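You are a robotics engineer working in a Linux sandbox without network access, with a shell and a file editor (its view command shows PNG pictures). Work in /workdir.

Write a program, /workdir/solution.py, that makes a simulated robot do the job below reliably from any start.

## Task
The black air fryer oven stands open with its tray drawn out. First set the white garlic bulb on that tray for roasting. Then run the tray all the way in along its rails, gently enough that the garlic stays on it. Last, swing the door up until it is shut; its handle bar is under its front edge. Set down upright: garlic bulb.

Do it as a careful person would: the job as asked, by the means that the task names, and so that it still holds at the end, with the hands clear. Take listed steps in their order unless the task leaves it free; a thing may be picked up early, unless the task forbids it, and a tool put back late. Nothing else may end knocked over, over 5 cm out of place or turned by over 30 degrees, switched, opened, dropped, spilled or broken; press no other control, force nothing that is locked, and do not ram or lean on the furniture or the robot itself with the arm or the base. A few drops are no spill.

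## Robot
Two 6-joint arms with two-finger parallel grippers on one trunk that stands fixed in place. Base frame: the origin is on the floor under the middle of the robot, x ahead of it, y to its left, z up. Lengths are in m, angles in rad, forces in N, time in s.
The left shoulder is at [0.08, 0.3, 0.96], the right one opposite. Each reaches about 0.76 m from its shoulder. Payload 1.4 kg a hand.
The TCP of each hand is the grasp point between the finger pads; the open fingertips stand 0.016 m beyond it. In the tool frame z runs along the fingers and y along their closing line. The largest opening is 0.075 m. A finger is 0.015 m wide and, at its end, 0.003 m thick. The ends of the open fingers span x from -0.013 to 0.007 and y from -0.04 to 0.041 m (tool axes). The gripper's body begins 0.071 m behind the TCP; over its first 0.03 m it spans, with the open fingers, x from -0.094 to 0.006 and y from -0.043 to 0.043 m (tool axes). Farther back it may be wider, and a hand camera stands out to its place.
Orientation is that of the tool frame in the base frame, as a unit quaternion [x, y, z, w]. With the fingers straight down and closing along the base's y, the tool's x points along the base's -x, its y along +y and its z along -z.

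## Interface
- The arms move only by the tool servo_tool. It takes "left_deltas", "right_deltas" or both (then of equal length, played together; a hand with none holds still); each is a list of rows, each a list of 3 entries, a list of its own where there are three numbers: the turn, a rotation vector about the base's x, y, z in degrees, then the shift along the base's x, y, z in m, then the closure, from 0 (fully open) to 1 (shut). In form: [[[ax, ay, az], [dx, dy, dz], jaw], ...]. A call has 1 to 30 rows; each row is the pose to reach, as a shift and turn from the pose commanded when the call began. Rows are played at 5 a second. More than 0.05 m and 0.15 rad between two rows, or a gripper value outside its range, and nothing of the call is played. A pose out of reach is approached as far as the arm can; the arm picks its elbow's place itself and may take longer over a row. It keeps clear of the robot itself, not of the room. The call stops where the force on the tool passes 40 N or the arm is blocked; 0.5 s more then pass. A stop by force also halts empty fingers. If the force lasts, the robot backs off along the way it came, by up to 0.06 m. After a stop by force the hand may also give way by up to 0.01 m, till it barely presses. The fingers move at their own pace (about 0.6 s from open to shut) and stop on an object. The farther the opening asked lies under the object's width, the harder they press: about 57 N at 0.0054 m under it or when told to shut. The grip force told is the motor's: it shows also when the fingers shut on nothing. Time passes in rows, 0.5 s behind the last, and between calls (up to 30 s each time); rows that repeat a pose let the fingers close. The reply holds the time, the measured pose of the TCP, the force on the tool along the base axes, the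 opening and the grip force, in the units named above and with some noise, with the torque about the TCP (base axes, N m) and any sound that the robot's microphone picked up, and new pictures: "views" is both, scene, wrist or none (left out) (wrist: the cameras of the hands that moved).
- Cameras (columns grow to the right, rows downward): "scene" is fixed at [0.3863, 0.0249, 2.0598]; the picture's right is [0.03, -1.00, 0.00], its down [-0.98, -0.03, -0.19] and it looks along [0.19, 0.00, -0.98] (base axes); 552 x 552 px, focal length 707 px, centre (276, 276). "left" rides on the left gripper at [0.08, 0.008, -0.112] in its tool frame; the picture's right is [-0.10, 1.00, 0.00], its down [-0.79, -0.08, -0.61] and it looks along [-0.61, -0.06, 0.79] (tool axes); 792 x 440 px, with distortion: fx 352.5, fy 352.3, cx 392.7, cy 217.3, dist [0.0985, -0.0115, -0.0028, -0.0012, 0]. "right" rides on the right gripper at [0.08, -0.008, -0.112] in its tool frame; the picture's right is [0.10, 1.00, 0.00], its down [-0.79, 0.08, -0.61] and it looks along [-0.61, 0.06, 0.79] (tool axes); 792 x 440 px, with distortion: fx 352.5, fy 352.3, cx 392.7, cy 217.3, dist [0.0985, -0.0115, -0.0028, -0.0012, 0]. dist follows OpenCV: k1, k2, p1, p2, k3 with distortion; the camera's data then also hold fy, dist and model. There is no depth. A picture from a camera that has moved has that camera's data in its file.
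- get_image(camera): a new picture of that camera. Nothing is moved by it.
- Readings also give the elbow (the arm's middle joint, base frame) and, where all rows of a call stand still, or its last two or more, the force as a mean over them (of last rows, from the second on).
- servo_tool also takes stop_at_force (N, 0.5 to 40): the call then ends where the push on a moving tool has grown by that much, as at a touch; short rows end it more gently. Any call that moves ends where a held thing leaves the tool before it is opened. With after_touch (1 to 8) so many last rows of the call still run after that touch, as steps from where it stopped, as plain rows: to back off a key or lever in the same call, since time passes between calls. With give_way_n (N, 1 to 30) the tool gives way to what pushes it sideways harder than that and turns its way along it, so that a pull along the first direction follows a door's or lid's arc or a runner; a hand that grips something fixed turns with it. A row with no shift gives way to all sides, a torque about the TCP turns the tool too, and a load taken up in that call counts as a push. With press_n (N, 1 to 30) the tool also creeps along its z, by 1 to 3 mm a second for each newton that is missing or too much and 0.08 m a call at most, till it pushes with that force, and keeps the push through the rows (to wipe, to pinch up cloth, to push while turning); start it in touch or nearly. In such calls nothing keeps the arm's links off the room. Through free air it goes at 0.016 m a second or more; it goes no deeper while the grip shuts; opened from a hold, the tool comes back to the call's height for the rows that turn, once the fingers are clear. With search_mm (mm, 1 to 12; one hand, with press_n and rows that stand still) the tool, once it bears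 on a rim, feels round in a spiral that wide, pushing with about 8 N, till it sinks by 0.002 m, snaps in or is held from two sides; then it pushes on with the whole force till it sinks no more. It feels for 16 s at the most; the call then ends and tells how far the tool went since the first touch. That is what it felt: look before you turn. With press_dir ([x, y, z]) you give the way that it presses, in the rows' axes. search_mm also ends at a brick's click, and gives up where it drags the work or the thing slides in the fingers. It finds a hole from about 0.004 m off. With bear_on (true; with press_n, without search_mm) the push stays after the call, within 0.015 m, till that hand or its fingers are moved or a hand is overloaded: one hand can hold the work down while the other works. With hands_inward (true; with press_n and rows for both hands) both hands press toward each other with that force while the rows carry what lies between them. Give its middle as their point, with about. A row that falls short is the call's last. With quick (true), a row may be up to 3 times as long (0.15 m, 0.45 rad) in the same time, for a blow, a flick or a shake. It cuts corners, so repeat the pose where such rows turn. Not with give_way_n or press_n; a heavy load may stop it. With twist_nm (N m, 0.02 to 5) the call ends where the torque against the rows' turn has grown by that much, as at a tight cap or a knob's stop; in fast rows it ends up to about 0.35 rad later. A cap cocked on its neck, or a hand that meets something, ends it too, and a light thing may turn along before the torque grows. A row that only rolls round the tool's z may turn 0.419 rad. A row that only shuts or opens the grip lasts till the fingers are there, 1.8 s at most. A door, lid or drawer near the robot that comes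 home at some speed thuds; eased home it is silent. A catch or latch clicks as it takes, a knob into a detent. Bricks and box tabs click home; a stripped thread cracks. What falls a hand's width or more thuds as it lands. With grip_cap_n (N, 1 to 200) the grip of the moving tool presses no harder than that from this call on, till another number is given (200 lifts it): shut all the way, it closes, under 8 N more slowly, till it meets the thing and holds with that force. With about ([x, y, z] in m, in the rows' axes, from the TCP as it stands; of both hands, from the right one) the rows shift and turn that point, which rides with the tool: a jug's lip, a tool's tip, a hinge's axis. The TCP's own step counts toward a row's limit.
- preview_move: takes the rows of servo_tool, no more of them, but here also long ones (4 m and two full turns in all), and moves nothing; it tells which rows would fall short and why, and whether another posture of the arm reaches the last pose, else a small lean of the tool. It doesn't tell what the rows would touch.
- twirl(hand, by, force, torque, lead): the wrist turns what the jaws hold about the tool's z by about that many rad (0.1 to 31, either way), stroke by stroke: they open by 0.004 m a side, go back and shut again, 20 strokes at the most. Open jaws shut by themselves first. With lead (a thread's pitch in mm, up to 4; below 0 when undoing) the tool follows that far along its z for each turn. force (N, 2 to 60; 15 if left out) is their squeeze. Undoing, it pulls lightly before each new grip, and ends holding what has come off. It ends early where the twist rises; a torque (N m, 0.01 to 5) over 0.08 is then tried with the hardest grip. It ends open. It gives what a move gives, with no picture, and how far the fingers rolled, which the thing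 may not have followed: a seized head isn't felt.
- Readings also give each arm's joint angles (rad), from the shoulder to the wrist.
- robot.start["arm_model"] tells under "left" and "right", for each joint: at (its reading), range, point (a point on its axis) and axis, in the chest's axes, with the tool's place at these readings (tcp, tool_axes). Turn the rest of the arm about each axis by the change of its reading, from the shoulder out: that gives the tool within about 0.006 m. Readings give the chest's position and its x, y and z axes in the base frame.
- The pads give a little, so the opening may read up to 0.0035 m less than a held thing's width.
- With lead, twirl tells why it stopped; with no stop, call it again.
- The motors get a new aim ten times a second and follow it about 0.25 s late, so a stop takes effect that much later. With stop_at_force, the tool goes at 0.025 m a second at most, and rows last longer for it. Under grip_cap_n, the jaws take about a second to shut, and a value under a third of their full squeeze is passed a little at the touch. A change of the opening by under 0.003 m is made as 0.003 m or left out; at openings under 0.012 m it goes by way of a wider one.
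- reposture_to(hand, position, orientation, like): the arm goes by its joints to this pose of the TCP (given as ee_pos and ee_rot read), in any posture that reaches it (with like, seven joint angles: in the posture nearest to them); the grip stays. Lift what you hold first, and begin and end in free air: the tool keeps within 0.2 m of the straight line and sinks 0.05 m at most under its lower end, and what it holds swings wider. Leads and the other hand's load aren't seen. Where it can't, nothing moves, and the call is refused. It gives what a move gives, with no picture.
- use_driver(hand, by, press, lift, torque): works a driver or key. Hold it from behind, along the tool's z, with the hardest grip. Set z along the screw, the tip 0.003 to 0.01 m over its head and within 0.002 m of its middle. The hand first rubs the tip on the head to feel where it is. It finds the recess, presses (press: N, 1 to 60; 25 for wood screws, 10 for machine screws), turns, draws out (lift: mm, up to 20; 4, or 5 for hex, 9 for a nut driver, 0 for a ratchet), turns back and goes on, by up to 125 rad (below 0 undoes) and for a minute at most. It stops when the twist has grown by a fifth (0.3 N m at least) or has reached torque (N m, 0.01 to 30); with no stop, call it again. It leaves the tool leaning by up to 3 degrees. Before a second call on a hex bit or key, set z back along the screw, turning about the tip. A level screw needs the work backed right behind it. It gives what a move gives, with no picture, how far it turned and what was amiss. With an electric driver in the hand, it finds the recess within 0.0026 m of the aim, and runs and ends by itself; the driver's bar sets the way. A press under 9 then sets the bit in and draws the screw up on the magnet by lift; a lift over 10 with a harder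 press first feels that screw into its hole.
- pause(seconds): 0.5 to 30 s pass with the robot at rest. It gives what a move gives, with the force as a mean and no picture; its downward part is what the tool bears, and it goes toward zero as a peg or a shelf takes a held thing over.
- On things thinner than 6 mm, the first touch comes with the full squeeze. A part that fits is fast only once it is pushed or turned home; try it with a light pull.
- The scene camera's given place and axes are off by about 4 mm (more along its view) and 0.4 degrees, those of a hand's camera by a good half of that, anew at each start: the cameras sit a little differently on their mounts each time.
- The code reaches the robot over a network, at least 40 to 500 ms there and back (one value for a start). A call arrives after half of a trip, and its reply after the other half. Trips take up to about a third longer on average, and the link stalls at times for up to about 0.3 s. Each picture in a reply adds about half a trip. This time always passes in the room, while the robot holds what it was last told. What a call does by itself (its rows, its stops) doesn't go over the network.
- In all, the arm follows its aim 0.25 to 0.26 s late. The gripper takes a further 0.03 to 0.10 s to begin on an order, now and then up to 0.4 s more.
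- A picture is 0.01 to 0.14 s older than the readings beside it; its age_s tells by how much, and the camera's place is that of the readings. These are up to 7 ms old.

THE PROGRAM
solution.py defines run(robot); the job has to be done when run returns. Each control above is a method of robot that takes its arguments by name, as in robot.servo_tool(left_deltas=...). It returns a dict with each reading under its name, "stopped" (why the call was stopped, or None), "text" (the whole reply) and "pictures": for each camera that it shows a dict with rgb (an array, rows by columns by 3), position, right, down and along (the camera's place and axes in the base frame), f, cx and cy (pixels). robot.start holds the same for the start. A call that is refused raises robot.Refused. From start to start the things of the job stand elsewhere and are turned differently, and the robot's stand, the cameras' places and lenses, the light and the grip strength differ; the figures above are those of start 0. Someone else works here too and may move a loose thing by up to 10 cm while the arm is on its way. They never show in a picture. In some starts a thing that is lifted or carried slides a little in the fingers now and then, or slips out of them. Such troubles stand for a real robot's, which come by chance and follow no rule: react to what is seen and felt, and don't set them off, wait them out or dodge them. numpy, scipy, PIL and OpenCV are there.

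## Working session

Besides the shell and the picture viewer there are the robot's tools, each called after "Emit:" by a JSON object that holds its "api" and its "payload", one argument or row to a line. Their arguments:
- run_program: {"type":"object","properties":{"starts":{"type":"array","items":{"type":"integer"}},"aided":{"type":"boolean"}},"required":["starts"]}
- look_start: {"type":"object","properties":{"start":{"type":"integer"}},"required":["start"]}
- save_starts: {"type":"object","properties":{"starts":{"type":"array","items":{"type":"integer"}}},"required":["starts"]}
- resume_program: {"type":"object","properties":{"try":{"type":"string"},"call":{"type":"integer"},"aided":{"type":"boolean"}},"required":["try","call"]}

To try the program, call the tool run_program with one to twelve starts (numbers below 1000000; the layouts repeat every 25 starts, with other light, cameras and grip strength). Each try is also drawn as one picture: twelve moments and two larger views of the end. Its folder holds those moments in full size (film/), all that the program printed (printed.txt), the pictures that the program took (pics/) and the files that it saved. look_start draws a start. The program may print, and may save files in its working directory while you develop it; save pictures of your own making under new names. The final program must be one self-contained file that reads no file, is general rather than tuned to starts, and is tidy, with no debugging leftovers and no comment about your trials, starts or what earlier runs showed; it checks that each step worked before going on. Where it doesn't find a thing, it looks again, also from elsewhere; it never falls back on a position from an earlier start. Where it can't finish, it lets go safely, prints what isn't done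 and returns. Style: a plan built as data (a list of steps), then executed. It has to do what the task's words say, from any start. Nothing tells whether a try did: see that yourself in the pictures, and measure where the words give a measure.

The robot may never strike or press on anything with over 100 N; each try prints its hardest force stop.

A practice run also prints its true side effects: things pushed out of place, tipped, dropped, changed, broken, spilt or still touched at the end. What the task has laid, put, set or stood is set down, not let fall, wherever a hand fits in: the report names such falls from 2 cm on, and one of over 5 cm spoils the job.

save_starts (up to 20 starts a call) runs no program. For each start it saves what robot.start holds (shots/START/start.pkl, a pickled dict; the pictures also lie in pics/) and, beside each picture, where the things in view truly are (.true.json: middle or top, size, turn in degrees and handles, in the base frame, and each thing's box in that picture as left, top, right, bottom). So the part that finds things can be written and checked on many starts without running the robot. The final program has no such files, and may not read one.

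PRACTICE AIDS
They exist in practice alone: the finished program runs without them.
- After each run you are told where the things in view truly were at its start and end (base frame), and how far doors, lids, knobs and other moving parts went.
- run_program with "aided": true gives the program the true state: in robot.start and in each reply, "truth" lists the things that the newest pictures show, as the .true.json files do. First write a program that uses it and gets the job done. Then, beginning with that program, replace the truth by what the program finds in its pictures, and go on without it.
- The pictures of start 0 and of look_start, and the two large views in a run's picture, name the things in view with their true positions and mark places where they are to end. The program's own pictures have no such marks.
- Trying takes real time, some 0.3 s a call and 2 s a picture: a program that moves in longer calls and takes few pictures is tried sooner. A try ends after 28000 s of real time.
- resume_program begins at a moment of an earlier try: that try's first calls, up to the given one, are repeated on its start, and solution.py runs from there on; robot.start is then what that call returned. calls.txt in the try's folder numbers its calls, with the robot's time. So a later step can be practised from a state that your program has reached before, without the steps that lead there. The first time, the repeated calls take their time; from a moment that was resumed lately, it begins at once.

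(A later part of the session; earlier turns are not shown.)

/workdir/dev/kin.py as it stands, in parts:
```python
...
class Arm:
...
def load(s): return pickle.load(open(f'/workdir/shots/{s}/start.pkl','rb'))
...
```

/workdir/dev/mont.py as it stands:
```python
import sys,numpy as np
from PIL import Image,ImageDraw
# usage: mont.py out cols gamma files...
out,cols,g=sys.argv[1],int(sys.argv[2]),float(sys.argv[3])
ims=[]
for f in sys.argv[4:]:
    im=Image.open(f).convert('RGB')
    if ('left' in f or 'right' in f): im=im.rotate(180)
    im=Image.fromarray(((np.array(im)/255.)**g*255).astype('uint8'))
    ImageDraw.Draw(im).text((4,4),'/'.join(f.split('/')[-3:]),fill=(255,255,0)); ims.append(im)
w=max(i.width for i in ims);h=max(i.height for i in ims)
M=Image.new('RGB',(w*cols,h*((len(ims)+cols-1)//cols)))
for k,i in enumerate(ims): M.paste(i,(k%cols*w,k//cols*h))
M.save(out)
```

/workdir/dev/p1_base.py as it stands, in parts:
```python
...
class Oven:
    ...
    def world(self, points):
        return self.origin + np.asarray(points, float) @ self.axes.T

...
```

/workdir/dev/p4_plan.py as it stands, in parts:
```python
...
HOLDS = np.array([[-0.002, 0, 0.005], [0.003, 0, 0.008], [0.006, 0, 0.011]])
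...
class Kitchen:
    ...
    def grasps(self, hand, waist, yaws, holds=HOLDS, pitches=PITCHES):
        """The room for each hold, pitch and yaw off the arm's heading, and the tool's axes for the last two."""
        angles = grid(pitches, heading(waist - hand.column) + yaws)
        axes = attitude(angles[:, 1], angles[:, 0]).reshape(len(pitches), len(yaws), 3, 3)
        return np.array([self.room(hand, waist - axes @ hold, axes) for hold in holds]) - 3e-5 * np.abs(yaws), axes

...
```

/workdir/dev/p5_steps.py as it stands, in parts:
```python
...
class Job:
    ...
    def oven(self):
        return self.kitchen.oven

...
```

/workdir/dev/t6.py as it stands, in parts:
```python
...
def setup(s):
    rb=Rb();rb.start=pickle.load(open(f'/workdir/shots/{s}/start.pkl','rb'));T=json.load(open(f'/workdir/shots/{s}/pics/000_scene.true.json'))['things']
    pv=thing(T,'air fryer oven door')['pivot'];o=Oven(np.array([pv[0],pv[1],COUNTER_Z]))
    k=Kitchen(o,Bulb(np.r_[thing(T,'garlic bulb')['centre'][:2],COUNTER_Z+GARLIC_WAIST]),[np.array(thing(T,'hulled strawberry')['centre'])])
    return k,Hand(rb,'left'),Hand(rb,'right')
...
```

```bash
cd /workdir/runs/011_start1; grep -v '^    c' notes.txt | grep -v down | cut -c1-260 | head -90; ls | grep lie | head -40
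```

```text
[3] survey [-121.8 -410.6   21. ] 0.712 [([0.649, -0.245, 0.943], 0)]
[3] carry right 0.014 0.014 [ 6.3 42.  -0. ] [-2.  0.  5.] [-209. -270.   21.] [22.3 42.  -0. ] 0.0
[5] pick right tilt [ 2.4 -4.5 -0.7] miss [  4.  -12.  -13.8] off [-4.  12.  13.8] 0.622 [ 6.7 38.1  2.6] [([0.649, -0.245, 0.943], 0)]
[5] carry! right 0.014 0.014 [ 6.3 42.  -0. ] [-2.  0.  5.] [-209. -270.   21.] [22.3 42.  -0. ] 0.0
[8] pick right tilt [ 2.4 -4.5 -0.7] miss [ 0.7 -0.1  0.7] off [-4.6 12.1 13.1] 0.605 [ 6.4 41.  -0.2] [([0.649, -0.245, 0.943], 0)]
[13] pick right tilt [ 2.4 -4.5 -0.7] miss [-0.7  1.9  1. ] off [-3.9 10.2 12.1] 0.323 [ 6.8 42.1  0. ] [([0.649, -0.245, 0.943], 0)]
[16] grasp [ 0.2 -0.2  5.7]
[17] gripped [-2.2 -0.   5.1] 0.044
[35] lies [(0, 0, 0.592), (123, 15, 0.51), (45, -15, 0.494), (123, 0, 0.492), (123, 30, 0.49), (123, -15, 0.482), (90, 15, 0.475), (0, 0, 0.592)]
[35] inspect right [np.float64(-17.4), np.float64(54.6)] 0.0 0.0 0.592 [ 1.7 -0.1  3.7] [([0.567, -0.095, 0.943], 0)]
[37] survey [-203.3 -262.9   21. ] 0.709 [([0.567, -0.095, 0.943], 0)]
[37] carry right 0.01 0.01 [22.8 42.  -0. ] [-2.  0.  5.] [-229. -310.   21.] [19.1 42.  -0. ] 0.0
[39] pick right tilt [ 3.3 -3.9 -0.7] miss [ 0.1 -1.5 -0.8] off [-4.4 11.6 13. ] 0.631 [23.2 41.8  1.2] [([0.567, -0.095, 0.943], 0)]
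[39] carry! right 0.01 0.01 [22.8 42.  -0. ] [-2.  0.  5.] [-229. -310.   21.] [19.1 42.  -0. ] 0.0
[41] pick right tilt [ 3.3 -3.9 -0.7] miss [-1.9 -1.1  0.4] off [-2.5 12.7 12.6] 0.645 [23.5 42.1  0.4] [([0.567, -0.095, 0.943], 0)]
[44] pick right tilt [ 3.3 -3.9 -0.7] miss [ 2.6 -0.7  0.1] off [-5.1 13.4 12.5] 0.528 [23.  41.9 -0. ] [([0.567, -0.095, 0.943], 0)]
[44] grasp [-1.9 -1.7  6.2]
[45] gripped [-1.  -0.   5.3] 0.044
[60] survey [-223.2 -309.3   21. ] 0.691 [([0.547, -0.142, 0.943], 0)]
[64] lies [(0, 0, 0.627), (123, 0, 0.538), (123, -15, 0.526), (123, 15, 0.514), (123, -30, 0.5), (45, 165, 0.5), (90, 180, 0.499), (0, 0, 0.627)]
[64] inspect right [np.float64(-37.1), np.float64(34.9)] 0.0 0.0 0.627 [0.4 0.2 4.4] [([0.547, -0.142, 0.943], 0)]
[64] RESULT 42 42 [([0.547, -0.142, 0.943], 0)]
[66] survey [-223.1 -309.3   21. ] 0.693 [([0.547, -0.142, 0.943], 0)]
[66] carry right 0.01 0.01 [18.9 44.  -0. ] [-2.  0.  5.] [-229.  -310.    23.8] [19.1 64.  -0. ] 20.0
[68] pick right tilt [ 3.  -4.  -1.1] miss [ 0.4  1.5 -1. ] off [-4.2 12.5 13.2] 0.629 [19.1 44.4  1.3] [([0.547, -0.142, 0.943], 0)]
[68] carry! right 0.01 0.01 [18.9 44.  -0. ] [-2.  0.  5.] [-229.  -310.    23.8] [19.1 64.  -0. ] 20.0
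[70] pick right tilt [ 3.  -4.  -1.1] miss [-1.9  0.1  0.4] off [-2.4 12.3 12.8] 0.627 [19.4 43.9  0.6] [([0.547, -0.142, 0.943], 0)]
[73] pick right tilt [ 3.  -4.  -1.1] miss [1.  0.7 0. ] off [-3.3 11.6 12.8] 0.554 [19.4 43.6  0.1] [([0.547, -0.142, 0.943], 0)]
[73] grasp [-1.4  0.2  4.7]
[74] gripped [ 3.2 -0.   3.8] 0.044
[85] survey [-236.3 -312.4   21. ] 0.703 [([0.534, -0.145, 0.943], 0)]
[89] lies [(0, 0, 0.396), (45, -30, 0.385), (90, 150, 0.377), (90, 165, 0.37), (45, -45, 0.368), (123, -60, 0.362), (90, 135, 0.354), (0, 0, 0.396)]
[89] inspect right [np.float64(-36.9), np.float64(35.1)] 0.0 0.0 0.396 [-8.3  2.  -5.7] [([0.525, -0.061, 0.943], 0)]
[89] RESULT 44 64 [([0.525, -0.061, 0.943], 0)]
[91] survey [-245.6 -229.2   21. ] 0.719 [([0.525, -0.061, 0.943], 0)]
[95] lies [(0, 0, 0.532), (45, 0, 0.471), (45, -165, 0.47), (90, 0, 0.465), (45, -150, 0.457), (90, -15, 0.457), (90, -150, 0.456), (0, 0, 0.532)]
[95] inspect right [np.float64(-4.0), np.float64(68.0)] 0.0 0.0 0.532 [ 3.8  9.3 -0.3] [([0.525, -0.061, 0.943], 0)]
[95] carry right 0.01 0.01 [28. 40.  0.] [-2.  0.  5.] [-229.  -310.    24.2] [19.1 70.   0. ] 30.0
[97] pick right tilt [ 3.4 -3.4 -1. ] miss [ 0.6 -4.  -0.1] off [-3.1 15.9 12.8] 0.649 [29.7 40.2  1.8] [([0.525, -0.061, 0.943], 0)]
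[97] carry! right 0.01 0.01 [28. 40.  0.] [-2.  0.  5.] [-229.  -310.    24.2] [19.1 70.   0. ] 30.0
[100] pick right tilt [ 3.4 -3.4 -1. ] miss [ 0.9  0.8 -0.5] off [-4.1 15.1 13.3] 0.615 [27.9 40.1  0.5] [([0.525, -0.061, 0.943], 0)]
[103] pick right tilt [ 3.4 -3.4 -1. ] miss [ 1.8  2.8 -0.2] off [-5.9 12.3 13.6] 0.53 [27.6 39.8  0.1] [([0.525, -0.061, 0.943], 0)]
[103] grasp [-2.2  1.5  6.2]
[104] gripped [2.  0.  4.8] 0.045
[115] survey [-256.9 -318.7   21. ] 0.698 [([0.513, -0.151, 0.943], 0)]
[119] lies [(0, 0, 0.64), (123, 0, 0.544), (123, -15, 0.542), (90, 180, 0.519), (123, 15, 0.516), (123, -30, 0.513), (90, -15, 0.508), (0, 0, 0.64)]
[119] inspect right [np.float64(-36.8), np.float64(35.2)] 0.0 0.0 0.64 [-1.2 -2.   6.1] [([0.513, -0.151, 0.943], 0)]
[119] RESULT 40 70 [([0.513, -0.151, 0.943], 0)]
[121] survey [-256.8 -318.8   21. ] 0.699 [([0.513, -0.151, 0.943], 0)]
[125] lies [(0, 0, 0.65), (123, 0, 0.546), (123, -15, 0.529), (123, 15, 0.526), (90, 180, 0.515), (123, -30, 0.505), (90, -30, 0.497), (0, 0, 0.65)]
[125] inspect right [np.float64(-36.8), np.float64(35.2)] 0.0 0.0 0.65 [-1.8 -2.1  6.3] [([0.513, -0.151, 0.943], 0)]
[125] carry right 0.01 0.01 [19.2 70.  -0. ] [-2.  0.  5.] [-229.  -310.    23.8] [19.1 30.  -0. ] 40.0
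[127] pick right tilt [ 3.1 -4.  -1.8] miss [-4.1 -1.  10.8] off [ 0.  14.3  2.6] 0.657 [21.2 69.9  2.9] [([0.513, -0.151, 0.943], 0)]
[127] carry! right 0.01 0.01 [19.2 70.  -0. ] [-2.  0.  5.] [-229.  -310.    23.8] [19.1 30.  -0. ] 40.0
[130] pick right tilt [ 3.1 -4.  -1.8] miss [-0.4 -0.1 -0.9] off [ 0.4 14.4  3.6] 0.665 [18.3 69.8 -0.4] [([0.513, -0.151, 0.943], 0)]
[133] pick right tilt [ 3.1 -4.  -1.8] miss [ 0.3 -0.1 -0.7] off [ 0.1 14.5  4.3] 0.652 [18.7 69.7 -0.3] [([0.513, -0.151, 0.943], 0)]
[133] grasp [-1.2  0.   5.4]
[134] gripped [-1.8 -0.   2. ] 0.049
[153] survey [-255.1 -336.    21. ] 0.699 [([0.507, -0.17, 0.931], 123)]
[157] lies [(123, -150, 0.645), (90, 0, 0.538), (123, -135, 0.538), (123, 0, 0.526), (123, 15, 0.523), (90, 15, 0.521), (123, -15, 0.518), (0, 0, 0.448)]
[157] inspect right [np.float64(-38.8), np.float64(33.2)] 123.0 -150.0 0.645 [ 1.9  2.  -3.1] [([0.507, -0.17, 0.931], 123)]
[157] RESULT 70 30 [([0.507, -0.17, 0.931], 123)]
[159] survey [-254.9 -335.9   21. ] 0.701 [([0.507, -0.17, 0.931], 123)]
[163] lies [(123, -150, 0.64), (90, 0, 0.545), (90, 180, 0.531), (123, -135, 0.529), (123, 0, 0.527), (123, -15, 0.526), (123, 15, 0.521), (0, 0, 0.423)]
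[163] inspect right [np.float64(-38.8), np.float64(33.2)] 123.0 -150.0 0.64 [ 0.4  1.2 -3.2] [([0.507, -0.17, 0.931], 123)]
[163] carry right 0.014 -0.002 [25.2  0.   0. ] [-2.  0.  5.] [-209.  -330.    25.8] [16.3 62.   0. ] 61.171
[165] pick right tilt [ 1.4 -4.2  0.3] miss [ 23.9  11.7 -16.8] off [-23.5   3.   20.8] 0.181 [26.6  0.1 -1.1] [([0.507, -0.17, 0.931], 123)]
[165] TROUBLE the garlic is not where it was
[167] survey [-255.3 -335.7   21. ] 0.701 [([0.507, -0.17, 0.931], 123)]
[171] lies [(123, -150, 0.65), (90, 0, 0.551), (123, -135, 0.538), (123, -15, 0.535), (123, 0, 0.532), (90, 15, 0.523), (123, 15, 0.522), (0, 0, 0.431)]
[171] inspect right [np.float64(-38.8), np.float64(33.2)] 123.0 -150.0 0.65 [ 1.6  1.4 -2.9] [([0.507, -0.17, 0.931], 123)]
[171] carry right 0.014 -0.002 [25.2  0.   0. ] [-2.  0.  5.] [-209.  -330.    25.8] [16.3 62.   0. ] 61.169
[173] pick right tilt [ 1.4 -4.2  0.4] miss [ 24.3  11.7 -16.9] off [-23.9   2.9  21. ] 0.18 [26.8  0.3 -1.3] [([0.507, -0.17, 0.931], 123)]
[173] TROUBLE the garlic is not where it was
[175] survey [-255.1 -335.8   21. ] 0.702 [([0.507, -0.17, 0.931], 123)]
[179] lies [(123, -150, 0.642), (90, 0, 0.542), (123, -15, 0.538), (123, 0, 0.531), (123, -135, 0.53), (123, 15, 0.528), (90, 15, 0.524), (0, 0, 0.433)]
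[179] inspect right [np.float64(-38.8), np.float64(33.2)] 123.0 -150.0 0.642 [ 1.9  2.3 -3. ] [([0.507, -0.17, 0.931], 123)]
[179] carry right 0.014 -0.002 [25.2  0.   0. ] [-2.  0.  5.] [-209.  -330.    25.8] [16.3 62.   0. ] 61.17
[181] pick right tilt [ 1.4 -4.2  0.4] miss [ 33.3  16.9 -15.3] off [-32.8  -2.3  19.3] 0.171 [26.7  0.4 -1.4] [([0.507, -0.17, 0.931], 123)]
[181] TROUBLE the garlic is not where it was
[183] survey [-255.1 -335.9   21. ] 0.702 [([0.507, -0.17, 0.931], 123)]
[187] lies [(123, -150, 0.648), (90, 0, 0.546), (123, -135, 0.539), (123, -15, 0.531), (123, 0, 0.53), (90, 180, 0.524), (90, 15, 0.523), (0, 0, 0.434)]
[187] inspect right [np.float64(-38.8), np.float64(33.2)] 123.0 -150.0 0.648 [ 1.6  2.  -3. ] [([0.507, -0.17, 0.931], 123)]
[187] carry right 0.014 -0.002 [25.2  0.   0. ] [-2.  0.  5.] [-209.  -330.    25.8] [16.3 62.   0. ] 61.171
[189] pick right tilt [ 1.4 -4.3  0.3] miss [ 33.1  16.9 -15.1] off [-32.6  -2.3  19.1] 0.173 [26.5  0.3 -1.1] [([0.507, -0.17, 0.931], 123)]
[189] TROUBLE the garlic is not where it was
[191] survey [-255.1 -335.9   21. ] 0.703 [([0.507, -0.17, 0.931], 123)]
[195] lies [(123, -150, 0.644), (90, 0, 0.554), (123, -135, 0.535), (123, 0, 0.535), (90, 15, 0.532), (123, 15, 0.529), (123, -15, 0.527), (0, 0, 0.446)]
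[195] inspect right [np.float64(-38.8), np.float64(33.2)] 123.0 -150.0 0.644 [ 1.1  1.9 -3.7] [([0.507, -0.17, 0.931], 123)]
[195] carry right 0.014 -0.002 [25.2  0.   0. ] [-2.  0.  5.] [-209.  -330.    25.8] [16.3 62.   0. ] 61.171
lie_035.pkl
lie_064.pkl
lie_089.pkl
lie_095.pkl
lie_119.pkl
lie_125.pkl
lie_157.pkl
lie_163.pkl
lie_171.pkl
lie_179.pkl
lie_187.pkl
lie_195.pkl
lie_203.pkl
lie_211.pkl
lie_219.pkl
lie_227.pkl
lie_235.pkl
lie_243.pkl
lie_251.pkl
lie_259.pkl
lie_267.pkl
ov_035_lie0.jpg
ov_035_lie1.jpg
ov_064_lie0.jpg
ov_064_lie1.jpg
ov_089_lie0.jpg
ov_089_lie1.jpg
ov_095_lie0.jpg
ov_095_lie1.jpg
ov_119_lie0.jpg
ov_119_lie1.jpg
ov_125_lie0.jpg
ov_125_lie1.jpg
ov_157_lie0.jpg
ov_157_lie1.jpg
ov_163_lie0.jpg
ov_163_lie1.jpg
ov_171_lie0.jpg
ov_171_lie1.jpg
ov_179_lie0.jpg
```

```bash
cd /workdir/dev; cat kin.py; sed -n '/^\[127\]/,/^\[153\]/p' ../runs/011_start1/notes.txt | cut -c1-170; python3 mont.py ../pics/z.png 2 1 ../runs/011_start1/ov_157_lie0.jpg ../runs/011_start1/ov_157_lie1.jpg ../runs/011_start1/ov_165_pick.jpg ../runs/011_start1/ov_089_lie0.jpg
```

```text
import numpy as np, pickle
from scipy.spatial.transform import Rotation as Rot
from scipy.optimize import least_squares
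np.set_printoptions(precision=3,suppress=True,linewidth=160)
class Arm:
    def __init__(s,model,chest=(0,0,0.96)):
        k=[0,1,3,4,5,6]
        s.at=np.array(model['at'])[k]; s.rng=np.array(model['range'])[k]
        s.pt=np.array(model['point'])[k]+chest; s.ax=np.array(model['axis'])[k]
        s.ax/=np.linalg.norm(s.ax,axis=1)[:,None]
        s.tcp=np.array(model['tcp'])+chest; s.R=Rot.from_matrix(np.array(model['tool_axes']).T).as_matrix()
    def fk(s,q,full=False):
        R=np.eye(3);t=np.zeros(3);pts=[]
        for i in range(6):
            pts.append(R@s.pt[i]+t)
            Ri=Rot.from_rotvec(s.ax[i]*(q[i]-s.at[i])).as_matrix()
            t=t+R@(s.pt[i]-Ri@s.pt[i]);R=R@Ri
        if full: return R@s.tcp+t,R@s.R,pts
        return R@s.tcp+t,R@s.R
    def ik(s,p,R,q0=None):
        def f(q):
            a,B=s.fk(q); return np.r_[a-p,0.2*Rot.from_matrix(B@R.T).as_rotvec()]
        q0=np.array([0,0.8,1.0,0,1.57,0]) if q0 is None else q0
        r=least_squares(f,np.clip(q0,s.rng[:,0]+1e-3,s.rng[:,1]-1e-3),bounds=(s.rng[:,0],s.rng[:,1]))
        return r.x,np.linalg.norm(r.fun)
def ori(yaw,pitch,roll=0):
    F=np.array([[0,0,1],[0,1,0],[-1,0,0.]])
    return Rot.from_euler('ZYX',[yaw,pitch,roll],degrees=True).as_matrix()@F
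def load(s): return pickle.load(open(f'/workdir/shots/{s}/start.pkl','rb'))
def backproj(p,u,v,z):
    d=p['along']+p['right']*(u-p['cx'])/p['f']+p['down']*(v-p['cy'])/p['f']
    return p['position']+d*(z-p['position'][2])/d[2]
[127] pick right tilt [ 3.1 -4.  -1.8] miss [-4.1 -1.  10.8] off [ 0.  14.3  2.6] 0.657 [21.2 69.9  2.9] [([0.513, -0.151, 0.943], 0)]
[127] carry! right 0.01 0.01 [19.2 70.  -0. ] [-2.  0.  5.] [-229.  -310.    23.8] [19.1 30.  -0. ] 40.0
    c128 r t238.7 n4 d[ 12.2   6.5 -36.8] j0.00 -> [ 494.  -163.   987.9] F[1.0, -0.9, 1.6] w0.075 g0.0  
    c129 r t239.7 n1 d[ 2.5  0.7 -9.2] j0.00 -> [ 496.6 -162.2  977.9] F[6.7, 2.6, 3.5] w0.075 g0.0  
    c130 r t240.8 n1 d[0. 0. 0.] j0.00 -> [ 496.5 -162.2  976.9] F[1.1, -0.9, 1.2] w0.075 g0.0  
[130] pick right tilt [ 3.1 -4.  -1.8] miss [-0.4 -0.1 -0.9] off [ 0.4 14.4  3.6] 0.665 [18.3 69.8 -0.4] [([0.513, -0.151, 0.943], 0)]
    c131 r t242.6 n4 d[ 11.9   4.1 -34.9] j0.00 -> [ 508.6 -157.2  944.7] F[0.3, 0.2, 1.3] w0.075 g0.1  
    c132 r t243.6 n1 d[ 2.1 -0.1 -9.3] j0.00 -> [ 511.6 -157.8  936. ] F[4.1, 2.6, 2.9] w0.075 g0.1  
    c133 r t244.6 n1 d[0. 0. 0.] j0.00 -> [ 511.2 -157.3  935.6] F[0.2, 0.3, 2.3] w0.075 g0.0  
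[133] pick right tilt [ 3.1 -4.  -1.8] miss [ 0.3 -0.1 -0.7] off [ 0.1 14.5  4.3] 0.652 [18.7 69.7 -0.3] [([0.513, -0.151, 0.943], 0)]
[133] grasp [-1.2  0.   5.4]
    c134 r t247.8 n1 d[0. 0. 0.] j1.00 -> [ 511.7 -156.8  932.2] F[2.0, 0.1, 2.1] w0.0486 g17.0  
[134] gripped [-1.8 -0.   2. ] 0.049
    c135 r t251.1 n12 d[27.8  7.6 28.8] j1.00 -> [ 536.6 -148.2  949.1] F[3.5, 2.8, -0.5] w0.0485 g16.7  
    c136 r t252.3 n2 d[ 2.8 -0.4 -9.9] j1.00 -> [ 539.7 -149.4  949. ] F[0.9, 1.2, 1.9] w0.0485 g16.9  
    c137 r t253.4 n1 d[ 0.  0. -4.] j1.00 -> [ 539.5 -149.3  946.5] F[0.3, 0.6, 1.2] w0.0485 g16.9  
[137] down [ 0.1 -0.7 13.3] [ 2.7  0.4 -2.2] 0.049
    c138 r t254.4 n1 d[ 0.  0. -4.] j1.00 -> [ 539.5 -149.5  943.3] F[0.2, 0.3, 1.8] w0.0485 g16.2  
[138] down [ 0.1 -0.9 10.1] [ 2.7  0.6 -3. ] 0.049
    c139 r t255.4 n1 d[ 0.  0. -4.] j1.00 -> [ 540.1 -149.   939.4] F[-1.5, 0.3, 1.7] w0.0485 g16.7  
[139] down [ 0.7 -0.4  6.2] [ 2.1  0.1 -3.1] 0.049
    c140 r t256.4 n1 d[ 0.  0. -4.] j1.00 -> [ 539.7 -149.1  934.8] F[-0.2, -0.4, 1.3] w0.0485 g16.3  
[140] down [ 0.3 -0.5  1.6] [ 2.5  0.2 -2.5] 0.049
    c141 r t257.5 n1 d[ 0.  0. -4.] j1.00 -> [ 540.  -149.3  931.2] F[0.0, 0.9, 1.1] w0.0485 g16.3  
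[141] down [ 0.6 -0.7 -2. ] [ 2.2  0.4 -2.9] 0.049
    c142 r t258.4 n1 d[ 0.  0. -4.] j1.00 -> [ 540.3 -149.   926.6] F[-0.2, 0.5, 2.1] w0.0485 g16.8  
[142] down [ 0.9 -0.4 -6.6] [ 1.9  0.1 -2.3] 0.049
    c143 r t259.5 n1 d[ 0.  0. -4.] j1.00 -> [ 540.4 -149.1  923.8] F[-1.6, 0.5, 1.9] w0.0485 g16.5  
[143] down [ 1.  -0.5 -9.4] [ 1.8  0.2 -3.5] 0.049
    c144 r t260.6 n1 d[ 0.  0. -4.] j1.00 -> [ 541.5 -148.8  921.8] F[-1.1, 0.2, 2.9] w0.0485 g16.5  
[144] down [  2.1  -0.2 -11.4] [ 0.7 -0.1 -5.5] 0.049
    c145 r t261.6 n1 d[ 0.  0. -4.] j1.00 -> [ 543.3 -148.1  921.5] F[-0.4, -0.2, 4.3] w0.0485 g16.5  
[145] down [  3.9   0.5 -11.7] [-1.1 -0.8 -9.2] 0.049
    c146 r t262.6 n1 d[ 0.  0. -4.] j1.00 -> [ 545.6 -147.4  921.3] F[-2.4, 0.0, 2.6] w0.0485 g16.7  
[146] down [  6.2   1.2 -11.9] [ -3.4  -1.5 -13. ] 0.049
    c147 r t263.8 n1 d[0.  0.  7.8] j1.00 -> [ 545.6 -147.6  921.6] F[-0.4, 0.0, -1.4] w0.0485 g16.5  
    c148 r t264.8 n1 d[0. 0. 0.] j0.67 -> [ 545.5 -147.6  921.5] F[-1.2, 0.4, -0.5] w0.0485 g16.3  
    c149 r t265.8 n1 d[0. 0. 0.] j0.33 -> [ 545.5 -147.6  921.5] F[-0.8, 0.2, -2.1] w0.0485 g16.7  
    c150 r t267.0 n1 d[0. 0. 0.] j0.00 -> [ 543.6 -148.1  919.7] F[-2.0, -1.0, -0.9] w0.0745 g0.0  
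    c151 r t268.8 n5 d[-53.2 -17.8  43.3] j0.00 -> [ 491.8 -165.3  961. ] F[6.1, 3.4, -0.5] w0.0745 g0.1  
    c152 r t271.2 n8 d[-159.5 -126.7   66.6] j0.00 -> [ 330.  -291.3 1022.3] F[1.7, -1.0, -1.3] w0.0745 g0.1  
    c153 r t272.2 n1 d[0. 0. 0.] j0.00 -> [ 330.  -291.8 1022.6] F[0.7, 1.0, -2.0] w0.0745 g0.1  
[153] survey [-255.1 -336.    21. ] 0.699 [([0.507, -0.17, 0.931], 123)]
```

View /workdir/pics/z.png

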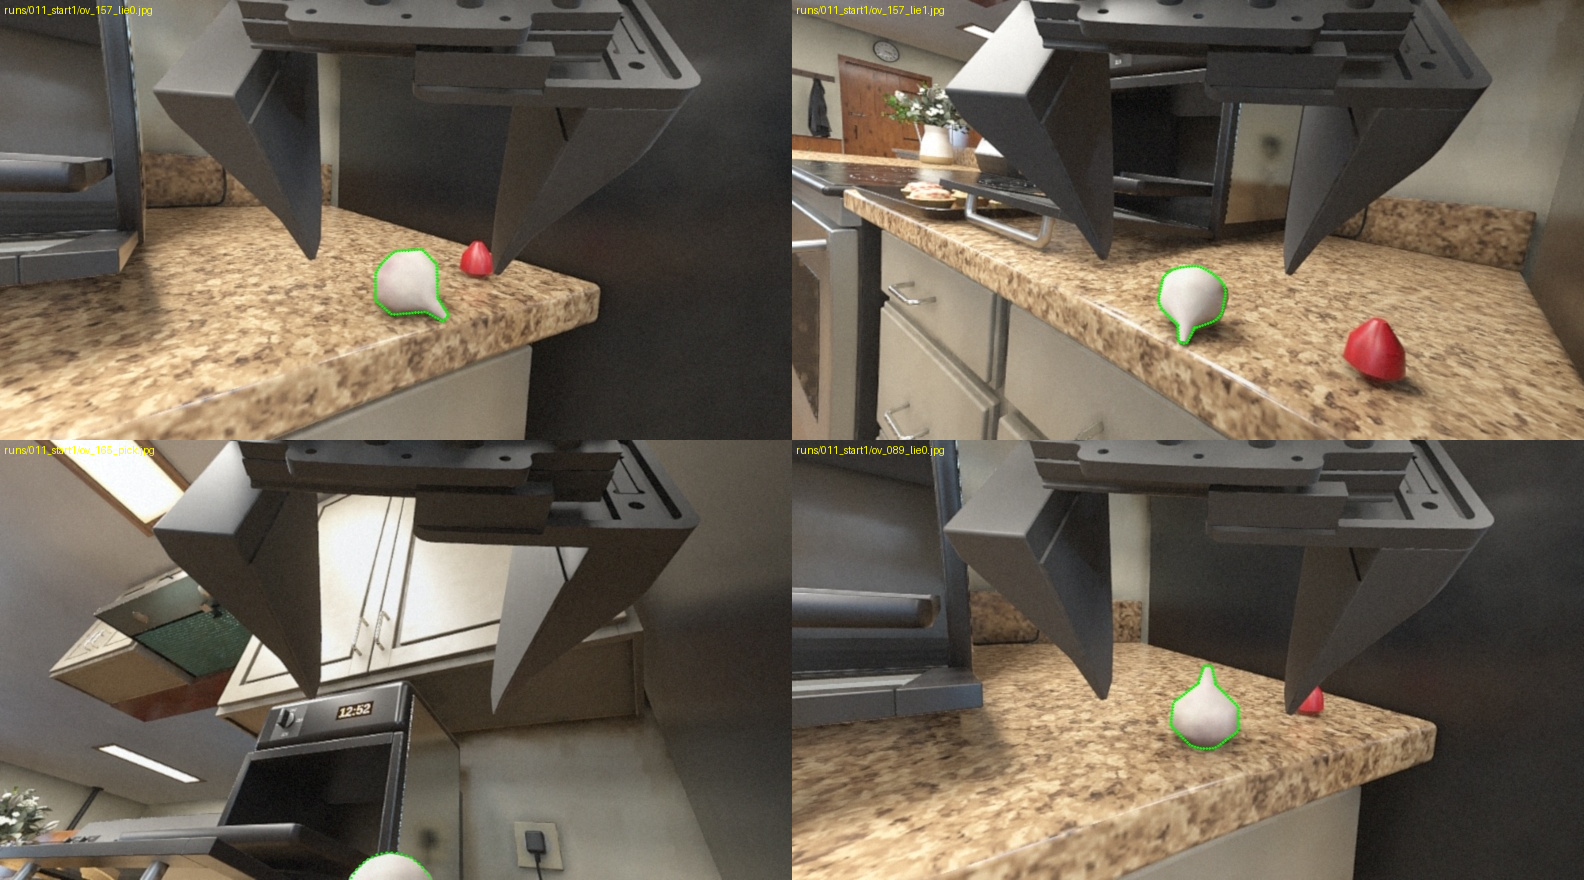

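```bash
cd /workdir/dev; cat > t7.py <<'E'
from t6 import *
import kin
for s in (1,11,21):
  k,L,R=setup(s);k.berries=[];arm=kin.Arm(kin.load(s)['arm_model']['right'])
  for spot in ([-0.229,-0.29,0],[-0.229,-0.35,0]):
    w=k.oven.world(spot)+0.02*Z
    P=np.array([-10,-5,0,5,10,70,80,90,100,110,115,120,125,130,135.]);Yw=np.arange(-180,180,15.)
    room,axes=k.grasps(R,w,Yw,HOLDS[:1],P)
    print(s,w,'yaw',Yw.astype(int))
    for i,p in enumerate(P):
        ok=''
        print(f'{p:4.0f}',' '.join('  .' if r<-0.02 else f'{r*1000:3.0f}' for r in room[0,i]+3e-5*abs(Yw)))
E
python3 t7.py
```

```text
1 [ 0.544 -0.12   0.934] yaw [-180 -165 -150 -135 -120 -105  -90  -75  -60  -45  -30  -15    0   15   30   45   60   75   90  105  120  135  150  165]
 -10   .   .   .   .   .   .   .   .   .   .   .   .   .   .   .   .   .   .   .   .   .   .   .   .
  -5   .   .   .   .   .   .   .   .   .  11  11   .   .   . -14   .   .   .   .   .   .   .   .   .
   0   .   .   .   .   .   .   .   .   .  14  14  14  14  14  -7   .   .   .   .   .   .   .   .   .
   5   .   .   .   .   .   .   .   .   .  14  14  14  14  14  -3   .   .   .   .   .   .   .   .   .
  10   .   .   .   .   .   .   .   .   .  14  14  14  14  14   1   .   .   .   .   .   .   .   .   .
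  70   .   .   .   .   .   .   .   .   .   .   6   9  10   9   6   .   .   .   .   .   .   .   .   .
  80   .   .   .   .   .   .   .   .   .   .   .   .   .   .   .   .   .   .   .   .   .   .   .   .
  90   .   .   .   .   .   .   .   .   .   .   .   .   .   .   .   .   .   .   .   .   .   .   .   .
 100   .   .   .   .   .   .   .   .   .   .   .   .   .   .   .   .   .   .   .   .   .   .   .   .
 110   .   .   .   .   .   .   .   .   .   .   .   .   .   .   .   .   .   .   .   .   .   .   .   .
 115   .   .   .   .   .   .   .   .   .   .   .   .   .   .   .   .   .   .   .   .   .   .   .   .
 120   .   .   .   .   .   .   .   .   .   .   .   .   .   .   .   .   .   .   .   .   .   .   .   .
 125   .   .   .   .  14   .   .   .   .   .   .   .   .   .   .   .   .   .   .   .  12   .   .   .
 130   .   .   .   .   1   .   .   .   .   .   .   .   .   .   .   .   .   .   .   .  11   .   .   .
 135   .   .   .   . -14 -14   .   .   .   .   .   .   .   .   .   .   .   .   .  -3  10   .   .   .
1 [ 0.544 -0.18   0.934] yaw [-180 -165 -150 -135 -120 -105  -90  -75  -60  -45  -30  -15    0   15   30   45   60   75   90  105  120  135  150  165]
 -10   .   .   .   .   .   .   .   .   .   .   .   .   .   .   .   .   .   .   .   .   .   .   .   .
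  -5   .   .   .   .   .   .   .   .   .   .   .   .   .   .   .   .   .   .   .   .   .   .   .   .
   0   .   .   .   .   .   .   .   .   .  14  14  14  14  14 -17   .   .   .   .   .   .   .   .   .
   5   .   .   .   .   .   .   .   .   .  14  14  14  14  14 -17   .   .   .   .   .   .   .   .   .
  10   .   .   .   .   .   .   .   .   .  14  14  14  14  14 -15   .   .   .   .   .   .   .   .   .
  70   .   .   .   .   .   .   .   .   .  12  13  13  13  13  13  12   .   .   .   .   .   .   .   .
  80   .   .   .   .   .   .   .   .   .   .   .   .   .   .   .   .   .   .   .   .   .   .   .   .
  90   .   .   .   .   .   .   .   .   .   .   .   .   .   .   .   .   .   .   .   .   .   .   .   .
 100   .   .   .   .   .   .   .   .   .   .   .   .   .   .   .   .   .   .   .   .   .   .   .   .
 110   .   .   .   .   .   .   .   .   .   .   .   .   .   .   .   .   .   .   .   .   .   .   .   .
 115   .   .   .   .   .   1   .   .   .   .   .   .   .   .   .   .   .   .   .  14   .   .   .   .
 120   .   .   .   .   .   .   .   .   .   .   .   .   .   .   .   .   .   .   .  14  14   .   .   .
 125   .   .   .   . -12 -11   .   .   .   .   .   .   .   .   .   .   .   .   .  14  14   .   .   .
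 130   .   .   .   .   .   .   .   .   .   .   .   .   .   .   .   .   .   .   .  14  14   .   .   .
 135   .   .   .   .   .   .   .   .   .   .   .   .   .   .   .   .   .   .   .  14  14   .   .   .
11 [ 0.494 -0.17   0.934] yaw [-180 -165 -150 -135 -120 -105  -90  -75  -60  -45  -30  -15    0   15   30   45   60   75   90  105  120  135  150  165]
 -10   .   .   .   .   .   .   .   .   .   .   .   .   .   .   .   .   .   .   .   .   .   .   .   .
  -5   .   .   .   .   .   .   .   .   .   .   .   .   .   .   .   .   .   .   .   .   .   .   .   .
   0   .   .   .   .   .   .   .   .   .  14  14  14  14  14  -1   .   .   .   .   .   .   .   .   .
   5   .   .   .   .   .   .   .   .   .  14  14  14  14  14   4   .   .   .   .   .   .   .   .   .
  10   .   .   .   .   .   .   .   .   .  14  14  14  14  14   8   .   .   .   .   .   .   .   .   .
  70   .   .   .   .   .   .   .  13  13  13  13  13  13  13  13  13  13  13   .   .   .   .   .   .
  80   .   .   .   .   .   .   .   .  14  14  14  14  14  14  14  14  14   .   .   .   .   .   .   .
  90   .   .   .   .   .  14   .   .   .   .   .   .   .   .   .   .   .   .   .  14   .   .   .   .
 100   .   .   .   .   .  14   .   .   .   .   .   .   .   .   .   .   .   .   .  14   .   .   .   .
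 110   .   .   .   .  14  14   .   .   .   .   .   .   .   .   .   .   .   .   .   1  14   .   .   .
 115   .   .   .   .  14  14   .   .   .   .   .   .   .   .   .   .   .   .   .   1  14   .   .   .
 120   .   .   .   .  14  14   .   .   .   .   .   .   .   .   .   .   .   .   .   1  14   .   .   .
 125   .   .   .   .  14  14   .   .   .   .   .   .   .   .   .   .   .   .   .   9  10   .   .   .
 130   .   .   .   .   2   3   .   .   .   .   .   .   .   .   .   .   .   .   .   6   8   .   .   .
 135   .   .   .   . -13 -12   .   .   .   .   .   .   .   .   .   .   .   .   .  -2   7   .   .   .
11 [ 0.494 -0.23   0.934] yaw [-180 -165 -150 -135 -120 -105  -90  -75  -60  -45  -30  -15    0   15   30   45   60   75   90  105  120  135  150  165]
 -10   .   .   .   .   .   .   .   .   .   .   .   .   .   .   .   .   .   .   .   .   .   .   .   .
  -5   .   .   .   .   .   .   .   .   .   .   .   .   .   .   .   .   .   .   .   .   .   .   .   .
   0   .   .   .   .   .   .   .   .   .  14  14  14  14  14 -15   .   .   .   .   .   .   .   .   .
   5   .   .   .   .   .   .   .   .   .  14  14  14  14  14 -15   .   .   .   .   .   .   .   .   .
  10   .   .   .   .   .   .   .   .   .  14  14  14  14  14 -13   .   .   .   .   .   .   .   .   .
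  70   .   .   .   .   .   .   .  13  13  13  13  13  13  13  13  13  13  13   .   .   .   .   .   .
  80   .   .   .   .   .   .  14  14  14  14  14  14  14  14  14  14  14  14  14   .   .   .   .   .
  90   .   .   .   .   .  14  14   .   .   .   .   .   .   .   .   .   .   .  14  14   .   .   .   .
 100   .   .   .   .   .  14  14   .   .   .   .   .   .   .   .   .   .   .  14  14   .   .   .   .
 110   .   .   .   .  14  14   .   .   .   .   .   .   .   .   .   .   .   .   .  14  14   .   .   .
 115   .   .   .   .   1  -1   .   .   .   .   .   .   .   .   .   .   .   .   .  14  14   .   .   .
 120   .   .   .   . -19   .   .   .   .   .   .   .   .   .   .   .   .   .   .  14  14   .   .   .
 125   .   .   .   .   . -13   .   .   .   .   .   .   .   .   .   .   .   .   .  14  14   .   .   .
 130   .   .   .   .   .   .   .   .   .   .   .   .   .   .   .   .   .   .   .  14  14   .   .   .
 135   .   .   .   .   .   .   .   .   .   .   .   .   .   .   .   .   .   .   .  12  14   .   .   .
21 [ 0.544 -0.22   0.934] yaw [-180 -165 -150 -135 -120 -105  -90  -75  -60  -45  -30  -15    0   15   30   45   60   75   90  105  120  135  150  165]
 -10   .   .   .   .   .   .   .   .   .   .   .   .   .   .   .   .   .   .   .   .   .   .   .   .
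  -5   .   .   .   .   .   .   .   .   .   .   .   .   .   .   .   .   .   .   .   .   .   .   .   .
   0   .   .   .   .   .   .   .   .   .  14  14  14  14  14  11 -14   .   .   .   .   .   .   .   .
   5   .   .   .   .   .   .   .   .   .  14  14  14  14  14  14 -11   .   .   .   .   .   .   .   .
  10   .   .   .   .   .   .   .   .   .  14  14  14  14  14  14  -7   .   .   .   .   .   .   .   .
  70   .   .   .   .   .   .   .   .  11  13  13  13  13  13  13  13  11   .   .   .   .   .   .   .
  80   .   .   .   .   .   .   .   .   .   .   .   .   .   .   .   .   .   .   .   .   .   .   .   .
  90   .   .   .   .   .   .   .   .   .   .   .   .   .   .   .   .   .   .   .   .   .   .   .   .
 100   .   .   .   .   .   .   .   .   .   .   .   .   .   .   .   .   .   .   .   .   .   .   .   .
 110   .   .   .   .   .  14   .   .   .   .   .   .   .   .   .   .   .   .   .   3   .   .   .   .
 115   .   .   .   .   .  14   .   .   .   .   .   .   .   .   .   .   .   .   .  -7   .   .   .   .
 120   .   .   .   .  14  14   .   .   .   .   .   .   .   .   .   .   .   .   .  -2  14   .   .   .
 125   .   .   .   .  14  14   .   .   .   .   .   .   .   .   .   .   .   .   .  -7   9   .   .   .
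 130   .   .   .   .   7   1   .   .   .   .   .   .   .   .   .   .   .   .   .  -2   5   .   .   .
 135   .   .   .   .  -7 -14   .   .   .   .   .   .   .   .   .   .   .   .   .  -0  -5   .   .   .
21 [ 0.544 -0.28   0.934] yaw [-180 -165 -150 -135 -120 -105  -90  -75  -60  -45  -30  -15    0   15   30   45   60   75   90  105  120  135  150  165]
 -10   .   .   .   .   .   .   .   .   .   .   .   .   .   .   .   .   .   .   .   .   .   .   .   .
  -5   .   .   .   .   .   .   .   .   .   .   .   .   .   .   .   .   .   .   .   .   .   .   .   .
   0   .   .   .   .   .   .   .   .   .   6  14  14  14  14  11 -12   .   .   .   .   .   .   .   .
   5   .   .   .   .   .   .   .   .   .  11  14  14  14  14  12 -11   .   .   .   .   .   .   .   .
  10   .   .   .   .   .   .   .   .   .  14  14  14  14  14  13   .   .   .   .   .   .   .   .   .
  70   .   .   .   .   .   .   .   .  13  13  13  13  13  13  13  13  13   .   .   .   .   .   .   .
  80   .   .   .   .   .   .   .   .   .   .   .   .   .   .   .   .   .   .   .   .   .   .   .   .
  90   .   .   .   .   .   .   .   .   .   .   .   .   .   .   .   .   .   .   .   .   .   .   .   .
 100   .   .   .   .   .   .   .   .   .   .   .   .   .   .   .   .   .   .   .   .   .   .   .   .
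 110   .   .   .   .   .  14   .   .   .   .   .   .   .   .   .   .   .   .   .  14   .   .   .   .
 115   .   .   .   .   7  -2   .   .   .   .   .   .   .   .   .   .   .   .   .  14  14   .   .   .
 120   .   .   .   . -12 -10   .   .   .   .   .   .   .   .   .   .   .   .   .  14  14   .   .   .
 125   .   .   .   . -16 -13   .   .   .   .   .   .   .   .   .   .   .   .   .  14  14   .   .   .
 130   .   .   .   . -16   .   .   .   .   .   .   .   .   .   .   .   .   .   .  14  14   .   .   .
 135   .   .   .   .   .   .   .   .   .   .   .   .   .   .   .   .   .   .   .   7  14   .   .   .
```

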